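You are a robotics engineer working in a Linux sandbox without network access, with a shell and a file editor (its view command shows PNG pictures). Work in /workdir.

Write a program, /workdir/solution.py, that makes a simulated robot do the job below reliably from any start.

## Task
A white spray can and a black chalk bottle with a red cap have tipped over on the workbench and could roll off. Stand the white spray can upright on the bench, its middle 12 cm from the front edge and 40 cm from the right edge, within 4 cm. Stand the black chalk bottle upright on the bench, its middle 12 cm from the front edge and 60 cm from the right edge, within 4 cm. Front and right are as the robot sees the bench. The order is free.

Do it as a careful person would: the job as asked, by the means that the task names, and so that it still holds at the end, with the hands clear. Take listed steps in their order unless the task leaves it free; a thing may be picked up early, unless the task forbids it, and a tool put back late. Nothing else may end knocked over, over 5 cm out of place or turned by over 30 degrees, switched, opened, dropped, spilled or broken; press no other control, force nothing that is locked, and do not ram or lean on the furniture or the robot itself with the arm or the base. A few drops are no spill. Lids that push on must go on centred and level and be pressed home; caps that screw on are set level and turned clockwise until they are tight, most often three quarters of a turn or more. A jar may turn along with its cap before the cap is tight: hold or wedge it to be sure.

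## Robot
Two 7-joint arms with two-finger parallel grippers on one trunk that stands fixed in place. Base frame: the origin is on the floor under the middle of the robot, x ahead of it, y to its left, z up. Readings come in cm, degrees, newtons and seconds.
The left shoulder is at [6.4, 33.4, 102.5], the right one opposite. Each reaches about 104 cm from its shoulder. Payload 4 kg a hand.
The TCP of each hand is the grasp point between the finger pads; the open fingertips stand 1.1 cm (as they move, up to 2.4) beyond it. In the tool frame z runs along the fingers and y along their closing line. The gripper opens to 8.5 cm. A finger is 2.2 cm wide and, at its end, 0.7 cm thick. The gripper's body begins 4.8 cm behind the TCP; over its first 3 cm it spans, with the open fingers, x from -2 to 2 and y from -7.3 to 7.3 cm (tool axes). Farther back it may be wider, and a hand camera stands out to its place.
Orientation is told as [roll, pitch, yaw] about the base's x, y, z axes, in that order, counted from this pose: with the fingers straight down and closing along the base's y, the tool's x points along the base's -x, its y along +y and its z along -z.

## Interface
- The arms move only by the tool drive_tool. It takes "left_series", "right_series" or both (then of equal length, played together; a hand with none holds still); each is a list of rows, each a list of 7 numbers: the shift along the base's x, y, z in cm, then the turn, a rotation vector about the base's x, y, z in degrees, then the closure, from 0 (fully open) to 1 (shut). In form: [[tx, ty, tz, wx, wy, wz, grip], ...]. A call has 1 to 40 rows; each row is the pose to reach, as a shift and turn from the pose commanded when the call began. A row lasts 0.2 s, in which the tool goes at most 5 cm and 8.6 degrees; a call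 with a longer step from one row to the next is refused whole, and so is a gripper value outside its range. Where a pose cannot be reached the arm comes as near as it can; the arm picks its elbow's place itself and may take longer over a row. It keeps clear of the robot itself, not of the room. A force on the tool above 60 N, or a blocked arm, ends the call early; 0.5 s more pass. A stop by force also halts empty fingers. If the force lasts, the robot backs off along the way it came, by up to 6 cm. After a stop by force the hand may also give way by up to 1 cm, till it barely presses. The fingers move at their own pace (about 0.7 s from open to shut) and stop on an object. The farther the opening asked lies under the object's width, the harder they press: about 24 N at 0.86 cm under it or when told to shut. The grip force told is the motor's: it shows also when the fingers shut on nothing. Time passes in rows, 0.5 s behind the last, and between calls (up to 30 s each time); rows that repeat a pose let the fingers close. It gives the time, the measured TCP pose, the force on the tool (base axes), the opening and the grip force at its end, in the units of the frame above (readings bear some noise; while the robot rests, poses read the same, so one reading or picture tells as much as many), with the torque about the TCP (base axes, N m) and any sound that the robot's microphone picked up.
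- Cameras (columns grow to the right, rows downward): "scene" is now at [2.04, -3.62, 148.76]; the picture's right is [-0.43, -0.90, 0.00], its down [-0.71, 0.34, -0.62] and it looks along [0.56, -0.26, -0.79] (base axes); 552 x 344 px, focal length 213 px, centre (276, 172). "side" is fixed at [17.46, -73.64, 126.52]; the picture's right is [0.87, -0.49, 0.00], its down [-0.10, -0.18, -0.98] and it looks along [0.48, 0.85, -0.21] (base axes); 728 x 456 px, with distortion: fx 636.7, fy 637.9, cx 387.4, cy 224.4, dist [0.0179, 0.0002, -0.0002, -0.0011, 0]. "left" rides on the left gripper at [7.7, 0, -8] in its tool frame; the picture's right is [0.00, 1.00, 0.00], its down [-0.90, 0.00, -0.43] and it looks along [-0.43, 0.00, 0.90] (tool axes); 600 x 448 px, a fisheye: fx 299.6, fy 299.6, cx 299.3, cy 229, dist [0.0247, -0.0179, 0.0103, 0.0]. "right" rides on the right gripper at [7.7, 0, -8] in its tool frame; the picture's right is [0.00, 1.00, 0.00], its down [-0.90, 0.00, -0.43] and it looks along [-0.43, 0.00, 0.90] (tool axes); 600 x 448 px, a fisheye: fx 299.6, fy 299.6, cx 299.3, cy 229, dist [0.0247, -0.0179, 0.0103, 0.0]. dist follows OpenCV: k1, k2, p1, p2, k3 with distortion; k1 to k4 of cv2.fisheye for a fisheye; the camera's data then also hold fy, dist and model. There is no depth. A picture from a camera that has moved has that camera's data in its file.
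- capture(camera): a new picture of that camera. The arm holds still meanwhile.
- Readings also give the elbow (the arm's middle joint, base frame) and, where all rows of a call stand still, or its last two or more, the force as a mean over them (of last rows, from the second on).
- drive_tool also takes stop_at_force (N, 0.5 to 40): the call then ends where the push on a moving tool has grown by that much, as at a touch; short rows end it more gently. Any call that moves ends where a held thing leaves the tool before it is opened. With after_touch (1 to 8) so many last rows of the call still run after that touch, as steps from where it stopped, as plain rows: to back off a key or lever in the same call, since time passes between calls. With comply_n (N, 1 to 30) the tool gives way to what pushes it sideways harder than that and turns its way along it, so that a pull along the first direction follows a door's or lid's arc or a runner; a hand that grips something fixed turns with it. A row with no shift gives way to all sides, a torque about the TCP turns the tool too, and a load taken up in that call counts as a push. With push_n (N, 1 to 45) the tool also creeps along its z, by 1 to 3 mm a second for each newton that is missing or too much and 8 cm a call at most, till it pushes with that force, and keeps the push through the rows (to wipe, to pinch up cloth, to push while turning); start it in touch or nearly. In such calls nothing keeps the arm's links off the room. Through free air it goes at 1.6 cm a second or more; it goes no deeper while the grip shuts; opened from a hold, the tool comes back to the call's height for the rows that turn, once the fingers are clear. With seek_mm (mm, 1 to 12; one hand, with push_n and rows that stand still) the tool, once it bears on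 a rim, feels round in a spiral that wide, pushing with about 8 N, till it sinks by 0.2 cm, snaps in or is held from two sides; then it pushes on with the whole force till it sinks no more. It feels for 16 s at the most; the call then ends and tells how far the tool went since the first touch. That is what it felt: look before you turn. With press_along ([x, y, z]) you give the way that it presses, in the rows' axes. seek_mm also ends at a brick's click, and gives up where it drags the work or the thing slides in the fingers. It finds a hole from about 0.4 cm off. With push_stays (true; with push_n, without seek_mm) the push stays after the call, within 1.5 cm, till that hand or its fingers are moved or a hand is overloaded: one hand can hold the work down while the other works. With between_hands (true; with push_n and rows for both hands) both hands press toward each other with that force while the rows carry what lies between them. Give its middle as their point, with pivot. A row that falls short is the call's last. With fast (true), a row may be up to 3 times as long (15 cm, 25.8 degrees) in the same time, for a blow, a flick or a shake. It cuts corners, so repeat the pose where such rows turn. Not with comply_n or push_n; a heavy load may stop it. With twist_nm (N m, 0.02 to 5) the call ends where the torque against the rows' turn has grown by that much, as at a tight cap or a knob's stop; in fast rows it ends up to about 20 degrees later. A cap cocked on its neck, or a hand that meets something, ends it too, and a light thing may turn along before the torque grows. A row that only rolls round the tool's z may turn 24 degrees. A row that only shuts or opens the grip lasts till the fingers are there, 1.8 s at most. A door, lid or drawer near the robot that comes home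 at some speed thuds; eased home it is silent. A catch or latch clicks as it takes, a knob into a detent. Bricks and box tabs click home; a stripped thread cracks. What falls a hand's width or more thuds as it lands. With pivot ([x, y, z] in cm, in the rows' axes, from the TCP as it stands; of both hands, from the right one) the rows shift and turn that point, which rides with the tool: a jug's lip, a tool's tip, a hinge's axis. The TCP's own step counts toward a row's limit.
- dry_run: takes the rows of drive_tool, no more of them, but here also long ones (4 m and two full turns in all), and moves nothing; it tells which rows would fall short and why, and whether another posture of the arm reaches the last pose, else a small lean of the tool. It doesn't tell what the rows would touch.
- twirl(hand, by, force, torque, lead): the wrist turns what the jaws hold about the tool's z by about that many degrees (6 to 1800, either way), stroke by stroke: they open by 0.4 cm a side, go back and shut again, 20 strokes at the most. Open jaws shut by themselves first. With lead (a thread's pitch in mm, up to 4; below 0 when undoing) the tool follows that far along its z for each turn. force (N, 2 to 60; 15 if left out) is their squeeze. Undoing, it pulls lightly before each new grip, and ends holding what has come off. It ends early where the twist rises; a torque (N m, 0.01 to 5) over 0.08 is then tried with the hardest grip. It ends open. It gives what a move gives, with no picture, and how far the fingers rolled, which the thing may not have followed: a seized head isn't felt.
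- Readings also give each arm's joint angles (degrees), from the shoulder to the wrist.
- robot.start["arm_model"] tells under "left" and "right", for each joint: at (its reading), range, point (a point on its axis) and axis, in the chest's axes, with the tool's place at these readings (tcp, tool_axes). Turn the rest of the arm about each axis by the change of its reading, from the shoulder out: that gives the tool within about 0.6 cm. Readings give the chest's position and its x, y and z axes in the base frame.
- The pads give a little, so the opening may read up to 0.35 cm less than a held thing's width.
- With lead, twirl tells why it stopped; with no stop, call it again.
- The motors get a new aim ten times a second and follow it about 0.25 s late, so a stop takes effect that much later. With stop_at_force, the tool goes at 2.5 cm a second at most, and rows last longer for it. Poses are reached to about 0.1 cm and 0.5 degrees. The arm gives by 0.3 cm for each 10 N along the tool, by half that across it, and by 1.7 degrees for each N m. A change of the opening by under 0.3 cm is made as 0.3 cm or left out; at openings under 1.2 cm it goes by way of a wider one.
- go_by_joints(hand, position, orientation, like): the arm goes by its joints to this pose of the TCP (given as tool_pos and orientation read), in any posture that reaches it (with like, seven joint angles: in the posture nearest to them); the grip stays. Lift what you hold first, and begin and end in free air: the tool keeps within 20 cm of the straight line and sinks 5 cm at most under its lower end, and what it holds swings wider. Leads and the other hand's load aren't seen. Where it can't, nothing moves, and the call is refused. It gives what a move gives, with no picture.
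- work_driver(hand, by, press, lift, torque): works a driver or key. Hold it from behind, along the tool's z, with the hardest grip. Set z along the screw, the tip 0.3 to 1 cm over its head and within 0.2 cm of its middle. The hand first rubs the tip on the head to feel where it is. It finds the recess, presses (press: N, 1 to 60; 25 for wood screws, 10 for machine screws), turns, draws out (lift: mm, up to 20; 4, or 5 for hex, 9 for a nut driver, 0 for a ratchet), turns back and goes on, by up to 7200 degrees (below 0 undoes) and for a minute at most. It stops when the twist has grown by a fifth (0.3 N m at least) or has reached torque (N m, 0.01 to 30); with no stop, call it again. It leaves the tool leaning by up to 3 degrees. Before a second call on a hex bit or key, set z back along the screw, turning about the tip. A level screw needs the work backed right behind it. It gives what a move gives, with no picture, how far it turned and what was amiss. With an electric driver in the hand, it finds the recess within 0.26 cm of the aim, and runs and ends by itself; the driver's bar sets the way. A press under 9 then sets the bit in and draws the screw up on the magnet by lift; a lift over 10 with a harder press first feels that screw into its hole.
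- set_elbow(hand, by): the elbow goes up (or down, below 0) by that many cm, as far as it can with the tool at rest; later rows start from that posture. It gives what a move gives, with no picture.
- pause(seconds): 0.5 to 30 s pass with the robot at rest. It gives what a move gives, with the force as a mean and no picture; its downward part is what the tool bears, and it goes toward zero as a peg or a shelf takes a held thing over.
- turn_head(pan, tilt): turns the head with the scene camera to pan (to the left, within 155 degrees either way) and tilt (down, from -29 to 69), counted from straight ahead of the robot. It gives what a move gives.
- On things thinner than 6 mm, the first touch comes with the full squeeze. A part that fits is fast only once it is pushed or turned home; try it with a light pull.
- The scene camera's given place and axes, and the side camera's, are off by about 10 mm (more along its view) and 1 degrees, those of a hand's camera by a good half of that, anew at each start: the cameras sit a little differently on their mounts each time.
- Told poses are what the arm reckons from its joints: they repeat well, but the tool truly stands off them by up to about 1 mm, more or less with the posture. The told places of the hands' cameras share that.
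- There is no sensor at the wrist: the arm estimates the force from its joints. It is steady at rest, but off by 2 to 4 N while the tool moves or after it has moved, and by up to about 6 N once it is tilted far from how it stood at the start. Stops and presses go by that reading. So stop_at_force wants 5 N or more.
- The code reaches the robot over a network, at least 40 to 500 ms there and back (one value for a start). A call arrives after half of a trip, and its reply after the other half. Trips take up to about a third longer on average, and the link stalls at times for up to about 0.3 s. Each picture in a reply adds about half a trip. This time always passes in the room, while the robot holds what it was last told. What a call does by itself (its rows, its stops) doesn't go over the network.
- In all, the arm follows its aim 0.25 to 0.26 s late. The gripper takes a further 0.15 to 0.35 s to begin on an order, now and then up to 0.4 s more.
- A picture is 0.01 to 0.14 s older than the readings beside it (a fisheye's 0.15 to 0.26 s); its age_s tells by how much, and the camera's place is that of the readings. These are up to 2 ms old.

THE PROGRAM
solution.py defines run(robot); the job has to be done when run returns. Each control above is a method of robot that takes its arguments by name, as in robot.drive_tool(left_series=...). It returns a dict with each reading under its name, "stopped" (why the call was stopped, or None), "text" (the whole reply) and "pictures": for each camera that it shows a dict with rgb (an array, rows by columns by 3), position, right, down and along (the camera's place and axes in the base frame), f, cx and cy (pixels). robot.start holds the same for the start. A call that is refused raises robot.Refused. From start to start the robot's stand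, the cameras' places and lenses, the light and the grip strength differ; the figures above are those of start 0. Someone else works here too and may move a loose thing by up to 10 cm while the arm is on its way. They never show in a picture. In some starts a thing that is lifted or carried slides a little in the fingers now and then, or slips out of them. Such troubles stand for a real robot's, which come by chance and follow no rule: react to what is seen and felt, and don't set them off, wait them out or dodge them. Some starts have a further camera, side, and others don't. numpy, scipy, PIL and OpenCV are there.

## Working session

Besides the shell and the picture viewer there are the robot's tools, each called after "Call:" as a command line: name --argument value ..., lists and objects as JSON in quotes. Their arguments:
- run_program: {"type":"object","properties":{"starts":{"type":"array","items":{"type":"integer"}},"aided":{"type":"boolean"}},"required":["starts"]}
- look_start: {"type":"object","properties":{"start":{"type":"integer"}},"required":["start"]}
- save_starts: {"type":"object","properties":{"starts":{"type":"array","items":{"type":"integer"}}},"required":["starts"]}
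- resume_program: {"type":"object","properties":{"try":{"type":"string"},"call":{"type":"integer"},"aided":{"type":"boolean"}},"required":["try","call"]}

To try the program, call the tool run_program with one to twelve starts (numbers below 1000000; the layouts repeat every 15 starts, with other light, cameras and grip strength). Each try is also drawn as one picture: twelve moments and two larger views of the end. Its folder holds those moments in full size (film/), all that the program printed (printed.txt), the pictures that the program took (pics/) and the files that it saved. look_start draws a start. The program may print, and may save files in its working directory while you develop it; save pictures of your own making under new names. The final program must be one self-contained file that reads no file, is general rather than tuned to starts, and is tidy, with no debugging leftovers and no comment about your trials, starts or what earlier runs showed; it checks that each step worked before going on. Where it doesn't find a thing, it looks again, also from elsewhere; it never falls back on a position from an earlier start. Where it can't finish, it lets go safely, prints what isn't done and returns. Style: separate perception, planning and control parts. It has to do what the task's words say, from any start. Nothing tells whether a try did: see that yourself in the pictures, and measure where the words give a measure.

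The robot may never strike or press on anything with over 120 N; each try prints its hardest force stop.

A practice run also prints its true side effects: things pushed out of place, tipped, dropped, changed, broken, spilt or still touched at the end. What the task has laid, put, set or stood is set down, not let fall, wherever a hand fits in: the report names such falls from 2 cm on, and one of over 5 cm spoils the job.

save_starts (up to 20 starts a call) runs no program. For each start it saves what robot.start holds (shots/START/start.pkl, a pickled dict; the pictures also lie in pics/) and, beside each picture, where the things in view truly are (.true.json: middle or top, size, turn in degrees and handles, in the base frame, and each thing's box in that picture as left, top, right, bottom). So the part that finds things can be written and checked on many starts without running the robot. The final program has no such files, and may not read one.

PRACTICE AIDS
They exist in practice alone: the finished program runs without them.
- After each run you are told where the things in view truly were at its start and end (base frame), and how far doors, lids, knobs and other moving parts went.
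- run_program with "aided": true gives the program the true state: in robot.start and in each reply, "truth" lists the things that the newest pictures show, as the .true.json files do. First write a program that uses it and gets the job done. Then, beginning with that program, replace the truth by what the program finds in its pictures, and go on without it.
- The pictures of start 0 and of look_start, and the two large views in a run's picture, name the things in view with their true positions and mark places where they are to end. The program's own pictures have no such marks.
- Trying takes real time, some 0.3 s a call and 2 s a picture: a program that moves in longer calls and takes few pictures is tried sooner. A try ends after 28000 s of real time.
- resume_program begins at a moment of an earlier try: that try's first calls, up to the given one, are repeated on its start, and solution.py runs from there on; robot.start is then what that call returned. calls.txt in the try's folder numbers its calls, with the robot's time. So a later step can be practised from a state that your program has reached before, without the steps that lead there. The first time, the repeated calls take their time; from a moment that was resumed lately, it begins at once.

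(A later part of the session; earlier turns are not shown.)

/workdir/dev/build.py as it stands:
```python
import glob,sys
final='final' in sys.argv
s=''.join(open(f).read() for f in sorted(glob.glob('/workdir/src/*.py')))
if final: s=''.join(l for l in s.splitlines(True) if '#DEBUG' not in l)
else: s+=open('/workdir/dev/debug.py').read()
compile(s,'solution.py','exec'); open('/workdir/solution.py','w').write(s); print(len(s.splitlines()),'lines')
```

```bash
cd /workdir; wc -l src/*.py dev/debug.py dev/build.py; cat src/a_geometry.py src/b_gripper.py
```

```text
  213 src/a_geometry.py
   31 src/b_gripper.py
   97 src/c1_camera.py
   69 src/c2_calib.py
   48 src/c4_sweep.py
   38 src/c4b_edges.py
   55 src/c4c_relief.py
  178 src/c5_things.py
   47 src/c6_scene.py
  185 src/d1_arms.py
  179 src/d2_moves.py
   92 src/e_control.py
  289 src/f_job.py
   53 dev/debug.py
    6 dev/build.py
 1580 total
"""Stand the spray can and the chalk bottle upright at their places on the bench.

Parts: geometry, perception (cameras, bench, things), planning (arms, paths, grasps),
control (moves and grips) and the job that ties them together.
Lengths are in cm and angles in radians, in the robot's base frame, unless a name says otherwise.
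"""
import copy
import itertools
from dataclasses import dataclass, replace

import cv2
import numpy as np
from scipy import ndimage, optimize
from scipy.spatial.transform import Rotation, Slerp

# ======================================================================================
# Geometry
# ======================================================================================

HANDS = ("left", "right")
OTHER = {"left": "right", "right": "left"}
UP = np.array([0.0, 0.0, 1.0])
FINGERS_DOWN = np.diag([-1.0, 1.0, -1.0])


class Trouble(Exception):
    """A step did not work out; the message says which."""


def norm(v):
    return np.linalg.norm(v, axis=-1)


def unit(v):
    return v / np.maximum(norm(v), 1e-9)[..., None]


def dot(a, b):
    return (a * b).sum(-1)


def level(v):
    return v * np.array([1.0, 1.0, 0.0])


def heading(angle):
    return np.stack([np.cos(angle), np.sin(angle), np.zeros_like(angle)], -1)


def apply(rotation, v):
    return np.einsum("...ij,...j->...i", rotation, v)


def inverse(rotation):
    return np.swapaxes(rotation, -1, -2)


def turn(vector):
    """Rotation matrices for rotation vectors of any batch shape."""
    vector = np.asarray(vector, float)
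    return Rotation.from_rotvec(vector.reshape(-1, 3)).as_matrix().reshape(vector.shape + (3,))


def turn_vector(rotation):
    return Rotation.from_matrix(rotation.reshape(-1, 3, 3)).as_rotvec().reshape(rotation.shape[:-1])


def swing(a, b):
    """Rotation vector of the shortest turn from direction a to direction b."""
    normal = np.cross(a, b)
    return unit(normal) * np.arctan2(norm(normal), dot(a, b))[..., None]


def frame(z, x):
    """Axes (as columns) with the given z and with x as near to the given one as can be."""
    z = unit(np.asarray(z, float))
    x = unit(x - z * dot(x, z)[..., None])
    return np.stack(np.broadcast_arrays(x, np.cross(z, x), z), -1)


def shortfall(value, wanted):
    """The square of the share by which a value stays under what is wanted."""
    return np.maximum(1 - value / wanted, 0) ** 2


def combinations(*choices):
    """One array for each list of choices, together running through all combinations."""
    return np.array(list(itertools.product(*choices)), float).T


@dataclass
class Pose:
    """A position and axes, or a batch of them (a path is a batch too)."""
    p: np.ndarray
    R: np.ndarray

    def __getitem__(self, index):
        return Pose(self.p[index], self.R[index])

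    def __len__(self):
        return len(self.p)

    def shifted(self, by):
        p = self.p + by
        return Pose(p, np.broadcast_to(self.R, p.shape + (3,)))

    def backed(self, distance):
        return self.shifted(-self.R[..., 2] * np.asarray(distance)[..., None])

    def place(self, points):
        return self.p[..., None, :] + points @ inverse(self.R)

    def local(self, points):
        return (points - self.p[..., None, :]) @ self.R


@dataclass
class Batch:
    """Base of records whose fields are all arrays or poses with one entry for each candidate."""

    def __getitem__(self, index):
        return type(self)(*(field[index] for field in vars(self).values()))


def chain(*poses):
    """One path through single poses and paths."""
    return Pose(np.concatenate([pose.p.reshape(-1, 3) for pose in poses]),
                np.concatenate([pose.R.reshape(-1, 3, 3) for pose in poses]))


@dataclass(frozen=True)
class Shape:
    """A round thing: its body and its cap as (height over the base, radius) rings."""
    name: str
    body: tuple
    cap: tuple
    holds: tuple        # range of heights where the fingers may take it
    balance: float      # height of its centre of mass
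    place: tuple        # where it is to stand: from the bench's front edge and from its right edge

    @property
    def radius(self):
        return max(radius for _, radius in self.body)

    @property
    def length(self):
        return self.cap[-1][0]

    def radius_at(self, height):
        return np.interp(height, *np.array(self.body + self.cap).T)

    def distance(self, height, radial):
        """Distance to the surface from points given in cylinder coordinates."""
        beside = radial - self.radius_at(height)
        beyond = np.maximum(-height, height - self.length)
        return np.hypot(np.maximum(beside, 0), np.maximum(beyond, 0)) + np.minimum(np.maximum(beside, beyond), 0)


CAN = Shape("white spray can", ((0.0, 3.1), (20.5, 3.1)), ((20.6, 3.05), (25.4, 3.05)), (7.0, 16.0), 10.8, (12.0, 40.0))
BOTTLE = Shape("black chalk bottle", ((0.0, 2.2), (0.4, 2.55), (6.8, 2.55), (8.3, 1.45), (9.0, 1.3)),
               ((9.05, 1.5), (11.25, 1.5)), (2.8, 5.2), 4.2, (12.0, 60.0))
SHAPES = (CAN, BOTTLE)


@dataclass
class Thing:
    """A shape somewhere: the middle of its base and the direction from there to its cap."""
    shape: Shape
    base: np.ndarray
    axis: np.ndarray

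    def at(self, height):
        return self.base + self.axis * np.asarray(height)[..., None]

    @property
    def middle(self):
        return self.at(self.shape.length / 2)

    @property
    def tilt(self):
        return np.arccos(np.clip(self.axis[..., 2], -1, 1))

    @property
    def lies(self):
        return abs(self.axis[2]) < 0.7

    def distance(self, points):
        offset = points - self.base
        height = dot(offset, self.axis)
        return self.shape.distance(height, norm(offset - self.axis * height[..., None]))

    def rings(self, profile, count=24):
        """Points round the rings of a profile, with the batch shape in front."""
        axes = frame(self.axis, np.array([0.6, 0.48, 0.64]))
        angle = np.linspace(0, 2 * np.pi, count, endpoint=False)
        points = np.concatenate([heading(angle) * radius + UP * height for height, radius in profile])
        return Pose(self.base, axes).place(points)

    def skin(self, count=12):
        heights = np.linspace(0, self.shape.length, 9)
        return self.rings(zip(heights, self.shape.radius_at(heights)), count)

    def offset_from(self, other):
        """How far the end that has moved most is from where it is in the other pose."""
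        ends = np.array([0.0, self.shape.length])
        return norm(self.at(ends) - other.at(ends)).max()

    def seen_from(self, pose):
        return Thing(self.shape, apply(inverse(pose.R), self.base - pose.p), apply(inverse(pose.R), self.axis))

    def carried_by(self, pose):
        return Thing(self.shape, pose.p + apply(pose.R, self.base), apply(pose.R, self.axis))


FULL_OPENING = 8.5
BALL_RADIUS = 5.0    # of the balls that stand for an arm's links and its hand
HAND_BALLS = np.array([[0, 0, -2.0], [0, 2.5, -8.0], [0, -2.5, -8.0], [6.0, 0, -11.0]])


def fingertip(opening):
    """How far the fingertips stand beyond the TCP; they swing forward as they close."""
    return np.sqrt(5.7 ** 2 - (opening / 2 - 0.55) ** 2) - 3.24


def gripper_parts(opening):
    """Convex parts of the hand as sets of points in the tool frame: the two fingers first."""
    def box(x, y, z):
        return combinations(x, y, z).T

    def drum(radius, heights):
        return np.concatenate([heading(np.arange(10) * np.pi / 5) * radius + UP * z for z in heights])

    gap, tip = opening / 2, fingertip(opening)
    finger = np.concatenate([box((-1.1, 0, 1.1), (gap, gap + 0.7), (tip,)),
                             box((-1.0, 1.0), (gap, gap + 1.4), (tip - 0.6, tip - 2.2, tip - 3.9))])
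    links = box((-1.9, 1.9), (gap, gap + 3.0), (tip - 4.7, tip - 8.0, tip - 11.0))
    mirror = np.array([1, -1, 1])
    return [finger, finger * mirror, links, links * mirror,
            box((-2.0, 0, 2.0), (-3.0, -1.5, 0, 1.5, 3.0), (-4.8, -7.0, -9.0)),     # palm
            drum(3.9, (-9.0, -13.0, -17.0, -21.0)),                                 # flange
            box((6.7, 10.1), (-1.4, 0, 1.4), (-7.8, -11.4)),                        # camera
            box((-6.0, -3.8), (-1.5, 0, 1.5), (-7.2, -11.8)),                       # connector
            box((3.8, 7.6), (-5.0, 0, 5.0), (-14.0, -16.6))]                        # wrist module
```

```bash
cd /workdir; cat src/d1_arms.py
```

```text
# ======================================================================================
# Planning
# ======================================================================================

class Arm:
    """Kinematics of one arm for batches of joint angles."""
    LEVER = 30.0    # a miss by this length weighs as much as one by a radian
    BENT = np.array([0.0, 0.5, 0.0, 1.0, 0.0, 1.2, 0.0])

    def __init__(self, start, hand):
        model = start["arm_model"][hand]
        chest = Pose(np.array(start["chest position"]), np.array(start["chest axes"]).T)
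        self.rest = np.radians(model["at"])
        self.low, self.high = np.radians(model["range"]).T
        self.points = chest.place(np.array(model["point"]))
        self.hinges = unit(np.array(model["axis"]) @ chest.R.T)
        tool_axes = np.array(model["tool_axes"]) @ chest.R.T
        self.tool = Pose(chest.place(np.array([model["tcp"]]))[0], frame(tool_axes[2], tool_axes[0]))
        self.shoulder = self.points[1]
        self.reach = norm(self.points[3] - self.points[1]) + norm(self.points[5] - self.points[3])
        self.wrist_length = norm(self.tool.p - self.points[5])

    def forward(self, q):
        """The tool's pose, and a point and the axis of each joint."""
        rotation, shift = np.broadcast_to(np.eye(3), (len(q), 3, 3)), np.zeros((len(q), 3))
        points, hinges = [], []
        for point, hinge, angle in zip(self.points, self.hinges, (q - self.rest).T):
            points.append(rotation @ point + shift)
            hinges.append(rotation @ hinge)
            rotation = rotation @ turn(hinge * angle[:, None])
            shift = points[-1] - rotation @ point
        return Pose(rotation @ self.tool.p + shift, rotation @ self.tool.R), np.stack(points, 1), np.stack(hinges, 1)

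    def solve(self, q, goal, steps):
        """Joint angles near q for the goals, with the elbow up and off the joints' ends; and the miss."""
        for step in range(steps + 1):
            tool, points, hinges = self.forward(q)
            miss = np.concatenate([(goal.p - tool.p) / self.LEVER, turn_vector(goal.R @ inverse(tool.R))], -1)
            if step == steps:
                return q, norm(miss) * self.LEVER
            jacobian = np.concatenate([np.cross(hinges, tool.p[:, None] - points) / self.LEVER, hinges], -1)
            drift = 0.15 * (np.exp((self.low - q) / 0.2) - np.exp((q - self.high) / 0.2))
            drift[:, :3] += 0.003 * np.cross(hinges[:, :3], points[:, 3:4] - points[:, :3])[..., 2]
            rest = miss - apply(inverse(jacobian), drift)
            gram = inverse(jacobian) @ jacobian + 1e-3 * np.eye(6)
            change = drift + (jacobian @ np.linalg.solve(gram, rest[..., None]))[..., 0]
            change *= np.minimum(1.0, 0.5 / np.maximum(np.abs(change).max(-1, keepdims=True), 1e-9))
            q = np.clip(q + change, self.low, self.high)

    def slack(self, q, miss):
        """The least angle that a joint has left; negative where the pose is missed."""
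        return np.where(miss < 0.5, np.minimum(q - self.low, self.high - q).min(-1), -1.0)

    def spare_reach(self, poses):
        return self.reach - norm(poses.backed(self.wrist_length).p - self.shoulder)

    def outward(self, points):
        return unit(level(points - self.shoulder))

    def leaning(self, points, lean, twist):
        """Tool poses that lean away from the shoulder; with no twist the camera is on the far side."""
        outward, lean = self.outward(points), np.asarray(lean)[..., None]
        along = outward * np.sin(lean) - UP * np.cos(lean)
        return Pose(points, turn(along * np.asarray(twist)[..., None]) @ frame(along, outward + UP * lean))

    def posture(self, goals):
        """Elbow-up joint angles for each goal, and their slack."""
        q = np.tile(self.BENT, (len(goals), 1))
        q[:, 0] = swing(self.outward(self.forward(q[:1])[0].p), self.outward(goals.p))[:, 2] * self.hinges[0, 2]
        q, miss = self.solve(q, goals, 20)
        return q, self.slack(q, miss)

    def follow(self, q, paths):
        """Joint angles along each path (paths by steps), and the least slack on each."""
        q = np.broadcast_to(q, (len(paths), 7))
        postures, slacks = [], []
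        for step in range(paths.p.shape[1]):
            q, miss = self.solve(q, paths[:, step], 5)
            postures.append(q)
            slacks.append(self.slack(q, miss))
        return np.stack(postures, 1), np.stack(slacks, 1)

    def links(self, q):
        """Centres of balls of BALL_RADIUS that cover the arm from its upper half to the flange."""
        points = self.forward(q.reshape(-1, 7))[1]
        spans = [(1, 3, (0.5, 0.75)), (3, 5, (0, 0.25, 0.5, 0.75)), (5, 6, (0, 0.4, 0.7))]
        balls = [points[:, a] + (points[:, b] - points[:, a]) * share for a, b, shares in spans for share in shares]
        return np.stack(balls, 1).reshape(q.shape[:-1] + (len(balls), 3))


class Obstacles:
    """What a hand has to keep clear of: the bench with its clutter, round things and the other arm."""

    def __init__(self, relief, things, balls):
        self.relief, self.things, self.balls = relief, things, balls

    def clearance(self, points):
        """The least distance from any of the points (last batch axis) to an obstacle."""
        room = self.relief.clearance(points)
        for thing in self.things:
            room = np.minimum(room, thing.distance(points))
        sparse = points[..., ::1 + points.shape[-2] // 40, :]
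        return np.minimum(room.min(-1), norm(sparse[..., None, :] - self.balls).min((-1, -2)) - BALL_RADIUS - 2.0)

    def arm_clearance(self, arm, q, poses, opening):
        hand = self.clearance(poses.place(np.concatenate(gripper_parts(opening))))
        return np.minimum(hand, self.clearance(arm.links(q)) - BALL_RADIUS)


def wanted_clearance(room, path, margin):
    """The margin to keep along paths; it grows from what there is at their two ends."""
    from_start = room[:, :1] + 0.3 * norm(path.p - path.p[:, :1])
    from_end = room[:, -1:] + 0.3 * norm(path.p - path.p[:, -1:])
    return np.minimum(margin, np.minimum(from_start, from_end) - 0.3)


def curved_paths(arm, start, goal, winding, rise, pull, lean):
    """Paths between poses, and their twists about the tool. Midway they bulge up, in and lean outward."""
    share = np.linspace(0, 1, 25)
    progress = (share ** 2 * (3 - 2 * share))[:, None]
    bump = np.minimum(1, 4 * np.minimum(share, 1 - share))[:, None]
    tip = swing(start.R[..., 2], goal.R[..., 2])
    twist = turn_vector(inverse(turn(tip) @ start.R) @ goal.R)[..., 2] + 2 * np.pi * winding
    line = start.p[..., None, :] + (goal.p - start.p)[..., None, :] * progress
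    outward = arm.outward(line)
    axes = (turn(np.cross(outward, UP) * bump * lean[:, None, None]) @ turn(tip[..., None, :] * progress)
            @ start.R[..., None, :, :] @ turn(UP * progress * twist[:, None, None]))
    return Pose(line + bump * (rise[:, None, None] * UP - pull[:, None, None] * outward), axes), twist


def plan_route(arm, q, start, goal, obstacles, opening):
    """A path for the empty hand through free air, or None."""
    winding, rise, pull, lean = combinations((0, -1, 1), (0, 8, 16, 26), (0, 10), (0, 0.35))
    paths, twist = curved_paths(arm, start, goal, winding, rise, pull, lean)
    postures, slack = arm.follow(q, paths)
    room = obstacles.arm_clearance(arm, postures, paths, opening)
    fine = (room >= wanted_clearance(room, paths, 4.0)).all(1) & (slack[:, 3:].min(1) > 0.03)
    cost = rise + pull + 15 * lean + 10 * np.abs(twist) - 60 * np.minimum(slack[:, 3:].min(1), 0.25)
    return paths[np.argmin(np.where(fine, cost, np.inf))] if fine.any() else None


def plan_viewpoints(arm, lens, mount, target, extent, obstacles, count):
    """Tool poses from which the hand's camera sees a patch round the target from well spread places."""
    azimuth, spread, lean, twist = combinations(np.arange(12) * np.pi / 6, (4, 11, 18), (0.15, 0.4, 0.65, 0.9),
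                                                (-1.5, -0.8, 0, 0.8, 1.5))
    eye = target + heading(azimuth) * spread[:, None] + UP * (22 + 0.4 * extent)
    axes = arm.leaning(eye, lean, twist).R
    poses = Pose(eye - apply(axes, mount.p), axes)
    patch = target + np.concatenate([heading(np.arange(10) * np.pi / 5) * extent * part for part in (0.2, 0.6, 1.0)])
    seen = lens.sees(Pose(eye, axes @ mount.R).local(patch)).mean(-1)
    q, slack = arm.posture(poses)
    fine = (slack > 0.15) & (arm.spare_reach(poses) > 1.5) & (seen > 0.6)
    fine[fine] = obstacles.arm_clearance(arm, q[fine], poses[fine], FULL_OPENING) > 5.0
    poses, eye, merit = poses[fine], eye[fine], (25 * seen - np.abs(twist))[fine]
    chosen, apart = [], -0.3 * norm(level(eye - target))
    for _ in range(min(count, len(poses))):
        chosen.append(np.argmax(merit + np.minimum(apart, 13.0)))
        apart = norm(eye[:, None] - eye[chosen]).min(1)
    return [poses[index] for index in chosen]



def plan_watchpoints(arm, mount, thing, holder, obstacles):
    """Tool poses, best first, from which the camera looks down past the side of the other hand at what it holds."""
    azimuth, elevation, distance, roll = combinations(np.arange(24) * np.pi / 12, (0.6, 0.75, 0.9, 1.05), (31, 39),
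                                                      np.arange(8) * np.pi / 4)
    back = heading(azimuth) * np.cos(elevation)[:, None] + UP * np.sin(elevation)[:, None]
    axes = frame(-back, UP) @ turn(UP * roll[:, None]) @ mount.R.T
    eye = thing.middle + back * distance[:, None]
    poses = Pose(eye - apply(axes, mount.p), axes)
    q, slack = arm.posture(poses)
    sight = thing.middle + back[:, None] * np.linspace(15, 39, 7)[:, None]
    blocked = norm(sight[:, :, None] - obstacles.balls).min((1, 2)) < BALL_RADIUS + 3.0
    fine = (slack > 0.15) & (arm.spare_reach(poses) > 1.5) & ~blocked
    fine[fine] = obstacles.arm_clearance(arm, q[fine], poses[fine], FULL_OPENING) > 5.5
    top = thing.skin()[:, 2].max()
    backdrop = (top - obstacles.relief.top) * norm(level(eye - thing.middle)) / (eye[:, 2] - top)
    merit = (np.abs(back @ holder.R[:, 1]) + 1.2 * np.minimum(back @ holder.R[:, 2], 0.0) - 0.4 * np.maximum(back[:, 0], 0)
             - 0.012 * backdrop - 0.008 * distance - 0.03 * np.abs(q[:, 6]) - 0.3 * shortfall(slack, 0.5))
    chosen = []
    while fine.any() and len(chosen) < 6:
        chosen.append(np.argmax(np.where(fine, merit, -np.inf)))
        fine &= norm(eye - eye[chosen[-1]]) > 10.0
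    return [poses[index] for index in chosen]
```

```bash
cd /workdir; cat src/d2_moves.py src/e_control.py
```

```text
APPROACH = 10.0    # length of the hand's straight way to a thing and away from it
HOVER = 3.0        # height of a carried thing over its place before it is set down


@dataclass
class Grasps(Batch):
    pose: Pose
    q: np.ndarray
    opening: np.ndarray
    cost: np.ndarray


@dataclass
class Move:
    """How one hand takes a thing and brings it over its target."""
    hand: str
    opening: float
    grasp: Pose
    carry: Pose
    target: Thing
    cost: float


def comfort_cost(arm, poses, slack):
    return 3 * shortfall(arm.spare_reach(poses), 4.0) + 3 * shortfall(slack, 0.35)


def hand_cost(obstacles, poses, width, opening):
    """Cost of how near the hand gets to obstacles as it comes to these poses and works its fingers there."""
    shut, wide = gripper_parts(width), gripper_parts(opening)
    fingers = np.concatenate(shut[:2] + [part - UP * back for part in wide[:2] for back in (0, 1.5)])
    body = np.concatenate([part - UP * back for part in wide[2:] for back in (0, APPROACH / 2)])
    lowest = poses.place(np.concatenate(shut))[..., 2].min(-1) - obstacles.relief.top
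    off_bench = np.maximum(poses.place(fingers), (-np.inf, -np.inf, obstacles.relief.top + 1.3))
    finger_room, body_room = obstacles.clearance(off_bench), obstacles.clearance(poses.place(body))
    cost = 5 * shortfall(finger_room, 0.9) + 5 * shortfall(body_room, 3.2) + 2 * shortfall(lowest, 0.8)
    return np.where((lowest > 0.25) & (finger_room > -0.7) & (body_room > 0.3), cost, np.inf)


def plan_grasps(arm, thing, obstacles):
    """The best few grasps across the thing's body for each slant of the hand along it."""
    shape, width = thing.shape, 2 * thing.shape.radius
    rolls = np.radians(np.arange(-21, 22, 7) if thing.lies else np.arange(0, 360, 20))
    roll, slant, side, height, stand_off = combinations(
        rolls, np.radians(np.arange(-45, 53, 7.5)), (1, -1), np.linspace(*shape.holds, 5), (0.3, 0.7, 1.1))
    radial = heading(roll) @ frame(thing.axis, UP if thing.lies else heading(0.0)).T
    along = -radial * np.cos(slant)[:, None] - thing.axis * np.sin(slant)[:, None]
    poses = Pose(thing.at(height) + radial * stand_off[:, None], frame(along, side[:, None] * thing.axis))
    index = np.flatnonzero(arm.spare_reach(poses) > 0.7)
    index = index[thing.distance(poses[index].place(np.concatenate(gripper_parts(width)[4:]))).min(-1) > 0.35]
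    openings = width + np.array([1.1, 2.2])
    costs = np.stack([hand_cost(obstacles, poses[index], width, opening) for opening in openings]) + [[0.6], [0.0]]
    index, costs = index[np.isfinite(costs.min(0))], costs[:, np.isfinite(costs.min(0))]
    q, slack = arm.posture(poses[index])
    cost = (costs.min(0) + comfort_cost(arm, poses[index], slack) + 0.8 * stand_off[index] ** 2
            + 8 * ((height[index] - shape.balance) / (shape.length / 2)) ** 2)
    order = np.flatnonzero((slack > 0.08) & (obstacles.clearance(arm.links(q)) > BALL_RADIUS + 1.5))
    order = order[np.argsort(cost[order])]
    kind = (slant + 10 * side + (0 if thing.lies else 100 * roll))[index[order]]
    rank = np.tril(kind[:, None] == kind).sum(1)
    return Grasps(poses[index], q, openings[costs.argmin(0)], cost)[order[rank <= (6 if thing.lies else 1)][:150]]


def placing_poses(grasp, thing, target):
    """Tool poses (spins by grasps) that bring the held thing to the target, spun about its own axis."""
    held = Pose(thing.base, frame(thing.axis, -grasp.R[..., 2]))
    if target.lies:
        spins, zero = np.radians([-10, 0, 10]), UP
    else:
        spins, zero = np.radians(np.arange(0, 360, 15)), turn(swing(thing.axis, target.axis)) @ held.R[0, :, 0]
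    rotation = (frame(target.axis, zero) @ turn(UP * spins[:, None]))[:, None] @ inverse(held.R)
    return Pose(target.base + apply(rotation, grasp.p - thing.base), rotation @ grasp.R)


def plan_carries(hand, arm, grasps, thing, targets, obstacles, lift):
    """Moves, cheapest first, that lift the thing from one of the grasps and carry it over one of the targets."""
    width, count = 2 * thing.shape.radius, len(grasps.cost)
    if not count or not targets:
        return []
    options = [placing_poses(grasps.pose, thing, target) for target, _ in targets]
    places = chain(*options)
    goal = np.concatenate([np.full(option.p.size // 3, number) for number, option in enumerate(options)])
    grip = np.arange(len(places)) % count
    keep = arm.spare_reach(places.shifted(UP * HOVER)) > 1.0
    places, goal, grip = places[keep], goal[keep], grip[keep]
    slack = arm.posture(places)[1]
    turned = norm(turn_vector(places.R @ inverse(grasps.pose.R[grip])))
    cost = (grasps.cost[grip] + np.array([extra for _, extra in targets])[goal] + 0.5 * turned
            + comfort_cost(arm, places, slack) + hand_cost(obstacles, places, width, width + 2.2))
    order = np.flatnonzero(np.isfinite(cost) & (slack > 0.08))
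    order = order[np.argsort(cost[order])]
    order = order[np.tril((grip + count * goal)[order, None] == (grip + count * goal)[order]).sum(1) <= 4][:40]
    if not len(order):
        return []

    pick, winding, slanted, pull, lean = combinations(order, (0, -1, 1), (0, 1), (0, 9), (0, 0.3))
    pick = pick.astype(int)
    start, end = grasps.pose[grip[pick]], places[pick].shifted(UP * HOVER)
    lifted = start.shifted(lift * (UP - 0.7 * slanted[:, None] * level(start.R[..., 2])))
    paths, twist = curved_paths(arm, lifted, end, winding, 0 * pull, pull, lean)
    keep = (np.abs(twist) < 4.5) & (arm.spare_reach(paths).min(1) > 0.5)
    pick, start, end, paths = pick[keep], start[keep], end[keep], paths[keep]
    effort = (0.15 * slanted + 0.03 * pull + lean + 0.3 * np.abs(twist))[keep]
    if not len(pick):
        return []

    load = np.concatenate([start.local(thing.skin(8)), np.tile(np.concatenate(gripper_parts(width)), (len(pick), 1, 1))], 1)
    points = paths.place(load[:, None])
    share = np.linspace(0, 1, points.shape[1])
    lack = np.maximum(HOVER - 0.5 - obstacles.relief.headroom(points).min(-1), 0)
    raised = (lack[:, None] * np.exp(-(4 * (share[:, None] - share)) ** 2)).max(-1)
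    paths = paths.shifted(UP * raised[..., None])
    postures, slack = arm.follow(grasps.q[grip[pick]], paths)
    room = np.minimum(obstacles.clearance(paths.place(load[:, None])), obstacles.clearance(arm.links(postures)) - BALL_RADIUS)
    total = (cost[pick] + effort + 0.08 * raised.max(1) + 4 * shortfall(room.min(1), 2.4)
             + comfort_cost(arm, paths, slack).max(1))
    order = np.flatnonzero((slack.min(1) > 0.03) & (room.min(1) > 1.0))
    order = order[np.argsort(total[order])]
    order = order[np.sort(np.unique(pick[order], return_index=True)[1])][:12]
    return [Move(hand, grasps.opening[grip[pick[i]]], start[i],
                 chain(start[i], start[i].shifted(paths.p[i, 0] - start.p[i] - UP * raised[i, 0]), paths[i], end[i]),
                 targets[goal[pick[i]]][0], total[i]) for i in order]


def standing_targets(goal, obstacles):
    """The goal, or a spot within its tolerance where clutter is in the way, with its cost."""
    shifts = np.concatenate([[np.zeros(3)], heading(np.arange(12) * np.pi / 6) * 2.5])
    room = obstacles.clearance((goal.skin() + UP * 1.5) + shifts[:, None])
    best = np.argmin(shortfall(room, 1.2) + 0.02 * norm(shifts))
    return [(replace(goal, base=goal.base + shifts[best]), 0.0)] if room[best] > 0.6 else []


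def lying_targets(goal, corner, obstacles):
    """Clear poses near the goal in which to lay a thing down for a new grasp, with their costs.

    A thing that would roll toward the front edge costs more.
    """
    shape, targets = goal.shape, []
    for angle in np.arange(12) * np.pi / 6:
        axis = corner.R @ heading(angle)
        for aside in (0, -8, 8, -16, 16, 24):
            middle = goal.base + corner.R @ (1.0, aside, shape.radius)
            target = Thing(shape, middle - axis * shape.length / 2, axis)
            if obstacles.clearance(target.skin() + UP * 2.0) > 1.6:
                targets.append((target, 2.5 * np.sin(angle) ** 2 + 0.03 * abs(aside)))
                break
    return targets


def plan_moves(arms, thing, goal, corner, obstacles, failed):
    """Moves to try in turn: straight to the goal, or first to a pose from which that is easier.

    obstacles: for each hand. failed: tool poses of grasps that did not work; they are shunned.
    """
    def grasps_of(hand, subject):
        grasps = plan_grasps(arms[hand], subject, obstacles[hand])
        for pose in failed:
            grasps.cost += 4 * ramp(norm(grasps.pose.p - pose.p) + 5 * norm(grasps.pose.R[..., 2] - pose.R[:, 2]), 3.0, 0.5)
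        return grasps

    def moves_to(subject, targets, hands):
        moves = [move for hand in hands for move in plan_carries(
            hand, arms[hand], grasps_of(hand, subject), subject, targets, obstacles[hand], 5.0)]
        return sorted(moves, key=lambda move: move.cost)

    upright = standing_targets(goal, obstacles["left"])
    moves = moves_to(thing, upright, HANDS)
    if moves and moves[0].cost < 6.0:
        return moves
    detours = [moves_to(thing, [target], HANDS)[:3] for target in lying_targets(goal, corner, obstacles["left"])
               if target[0].offset_from(thing) > 4.0]
    for first in sorted(filter(None, detours), key=lambda options: options[0].cost):
        if len(moves) > 5 and first[0].cost + 2.5 > min(move.cost for move in moves):
            break
        second = moves_to(first[0].target, upright, [first[0].hand])
        moves += [replace(move, cost=move.cost + second[0].cost + 1.0) for move in first if second]
    return sorted(moves, key=lambda move: move.cost)

# ======================================================================================
# Control
# ======================================================================================

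class Hands:
    """Moves and grips through the robot's interface; keeps the newest readings."""
    BRISK, GENTLE, SLOW, CREEP = (4.0, 0.13), (2.2, 0.085), (0.9, 0.04), (0.2, 0.02)    # cm and radians a row

    def __init__(self, robot):
        self.robot, self.readings = robot, robot.start
        self.closure = dict.fromkeys(HANDS, 0.0)

    def pose(self, hand):
        turned = Rotation.from_euler("xyz", self.readings[f"{hand}_orientation"], degrees=True)
        return Pose(np.array(self.readings[f"{hand}_tool_pos"]), turned.as_matrix() @ FINGERS_DOWN)

    def joints(self, hand):
        return np.radians(self.readings[f"{hand}_joint angles"])

    def opening(self, hand):
        return self.readings[f"{hand}_opening"]

    def is_at(self, hand, goal, tolerance):
        pose = self.pose(hand)
        return norm(pose.p - goal.p) + 10 * norm(turn_vector(pose.R @ goal.R.T)) < tolerance

    def rows(self, hand, path):
        origin = self.pose(hand)
        turns = np.degrees(turn_vector(path.R @ origin.R.T))
        return np.column_stack([path.p - origin.p, turns, np.full(len(path), self.closure[hand])])

    def drive(self, hand, rows, **options):
        """One call; returns why it was stopped, or None."""
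        self.readings = self.robot.drive_tool(**{f"{hand}_series": np.round(rows, 3).tolist()}, **options)
        return self.readings["stopped"]

    def move(self, hand, path, pace, **options):
        """Follow a path from where the hand is, easing in and out; returns why it was stopped, or None."""
        path = chain(self.pose(hand), path)
        steps = np.maximum(norm(np.diff(path.p, axis=0)) / pace[0],
                           norm(turn_vector(path.R[1:] @ inverse(path.R[:-1]))) / pace[1])
        due = np.concatenate([[0], np.cumsum(steps + 1e-6)])
        count = int(np.ceil(due[-1])) + 2
        speed = np.minimum(np.minimum(np.arange(count), np.arange(count)[::-1]) + 1, 3)
        times = np.minimum(np.cumsum(speed) / speed.sum() * due[-1], due[-1])
        ahead = Pose(np.column_stack([np.interp(times, due, column) for column in path.p.T]),
                     Slerp(due, Rotation.from_matrix(path.R))(times).as_matrix())
        while len(ahead):
            rows = self.rows(hand, ahead[:40])
            rows = rows[:max(1, np.cumprod(norm(rows[:, 3:6]) < 160).sum())]
            jumps = np.diff(rows[:, :6], axis=0, prepend=0)
            if norm(jumps[0, :3]) > 4.9 or norm(jumps[0, 3:]) > 8.5:
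                return "fell behind its path"
            rows = rows[:np.cumprod(norm(jumps[:, 3:]) <= 8.5).sum()]
            stopped = self.drive(hand, rows, **options)
            if stopped:
                return stopped
            ahead = ahead[len(rows):]
        return None

    def can_follow(self, hand, path):
        """Whether the robot expects to reach every pose of the path."""
        picks = np.unique(np.linspace(0, len(path) - 1, 40).round().astype(int))
        try:
            reply = self.robot.dry_run(**{f"{hand}_series": np.round(self.rows(hand, path[picks]), 3).tolist()})
        except self.robot.Refused as e: note('dry refused', e); return False #DEBUG
        except self.robot.Refused:
            return False
        note('dry', reply["text"][-170:]) #DEBUG
        return "fall short" not in reply["text"]

    def swing_to(self, hand, goal, joints):
        """Go by the joints into a given posture; returns whether the robot did."""
        angles = Rotation.from_matrix(goal.R @ FINGERS_DOWN).as_euler("xyz", degrees=True)
        try:
            self.readings = self.robot.go_by_joints(hand=hand, position=goal.p.tolist(), orientation=angles.tolist(),
                                                    like=np.degrees(joints).tolist())
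        except self.robot.Refused:
            return False
        return self.is_at(hand, goal, 2.0)

    def set_opening(self, hand, opening):
        self.closure[hand] = float(np.clip(1 - opening / FULL_OPENING, 0, 1))
        self.drive(hand, [[0.0] * 6 + [self.closure[hand]]] * 3)

    def wait(self, seconds):
        self.readings = self.robot.pause(seconds=seconds)

    def picture(self, camera):
        return self.robot.capture(camera=camera)["pictures"][camera]
```

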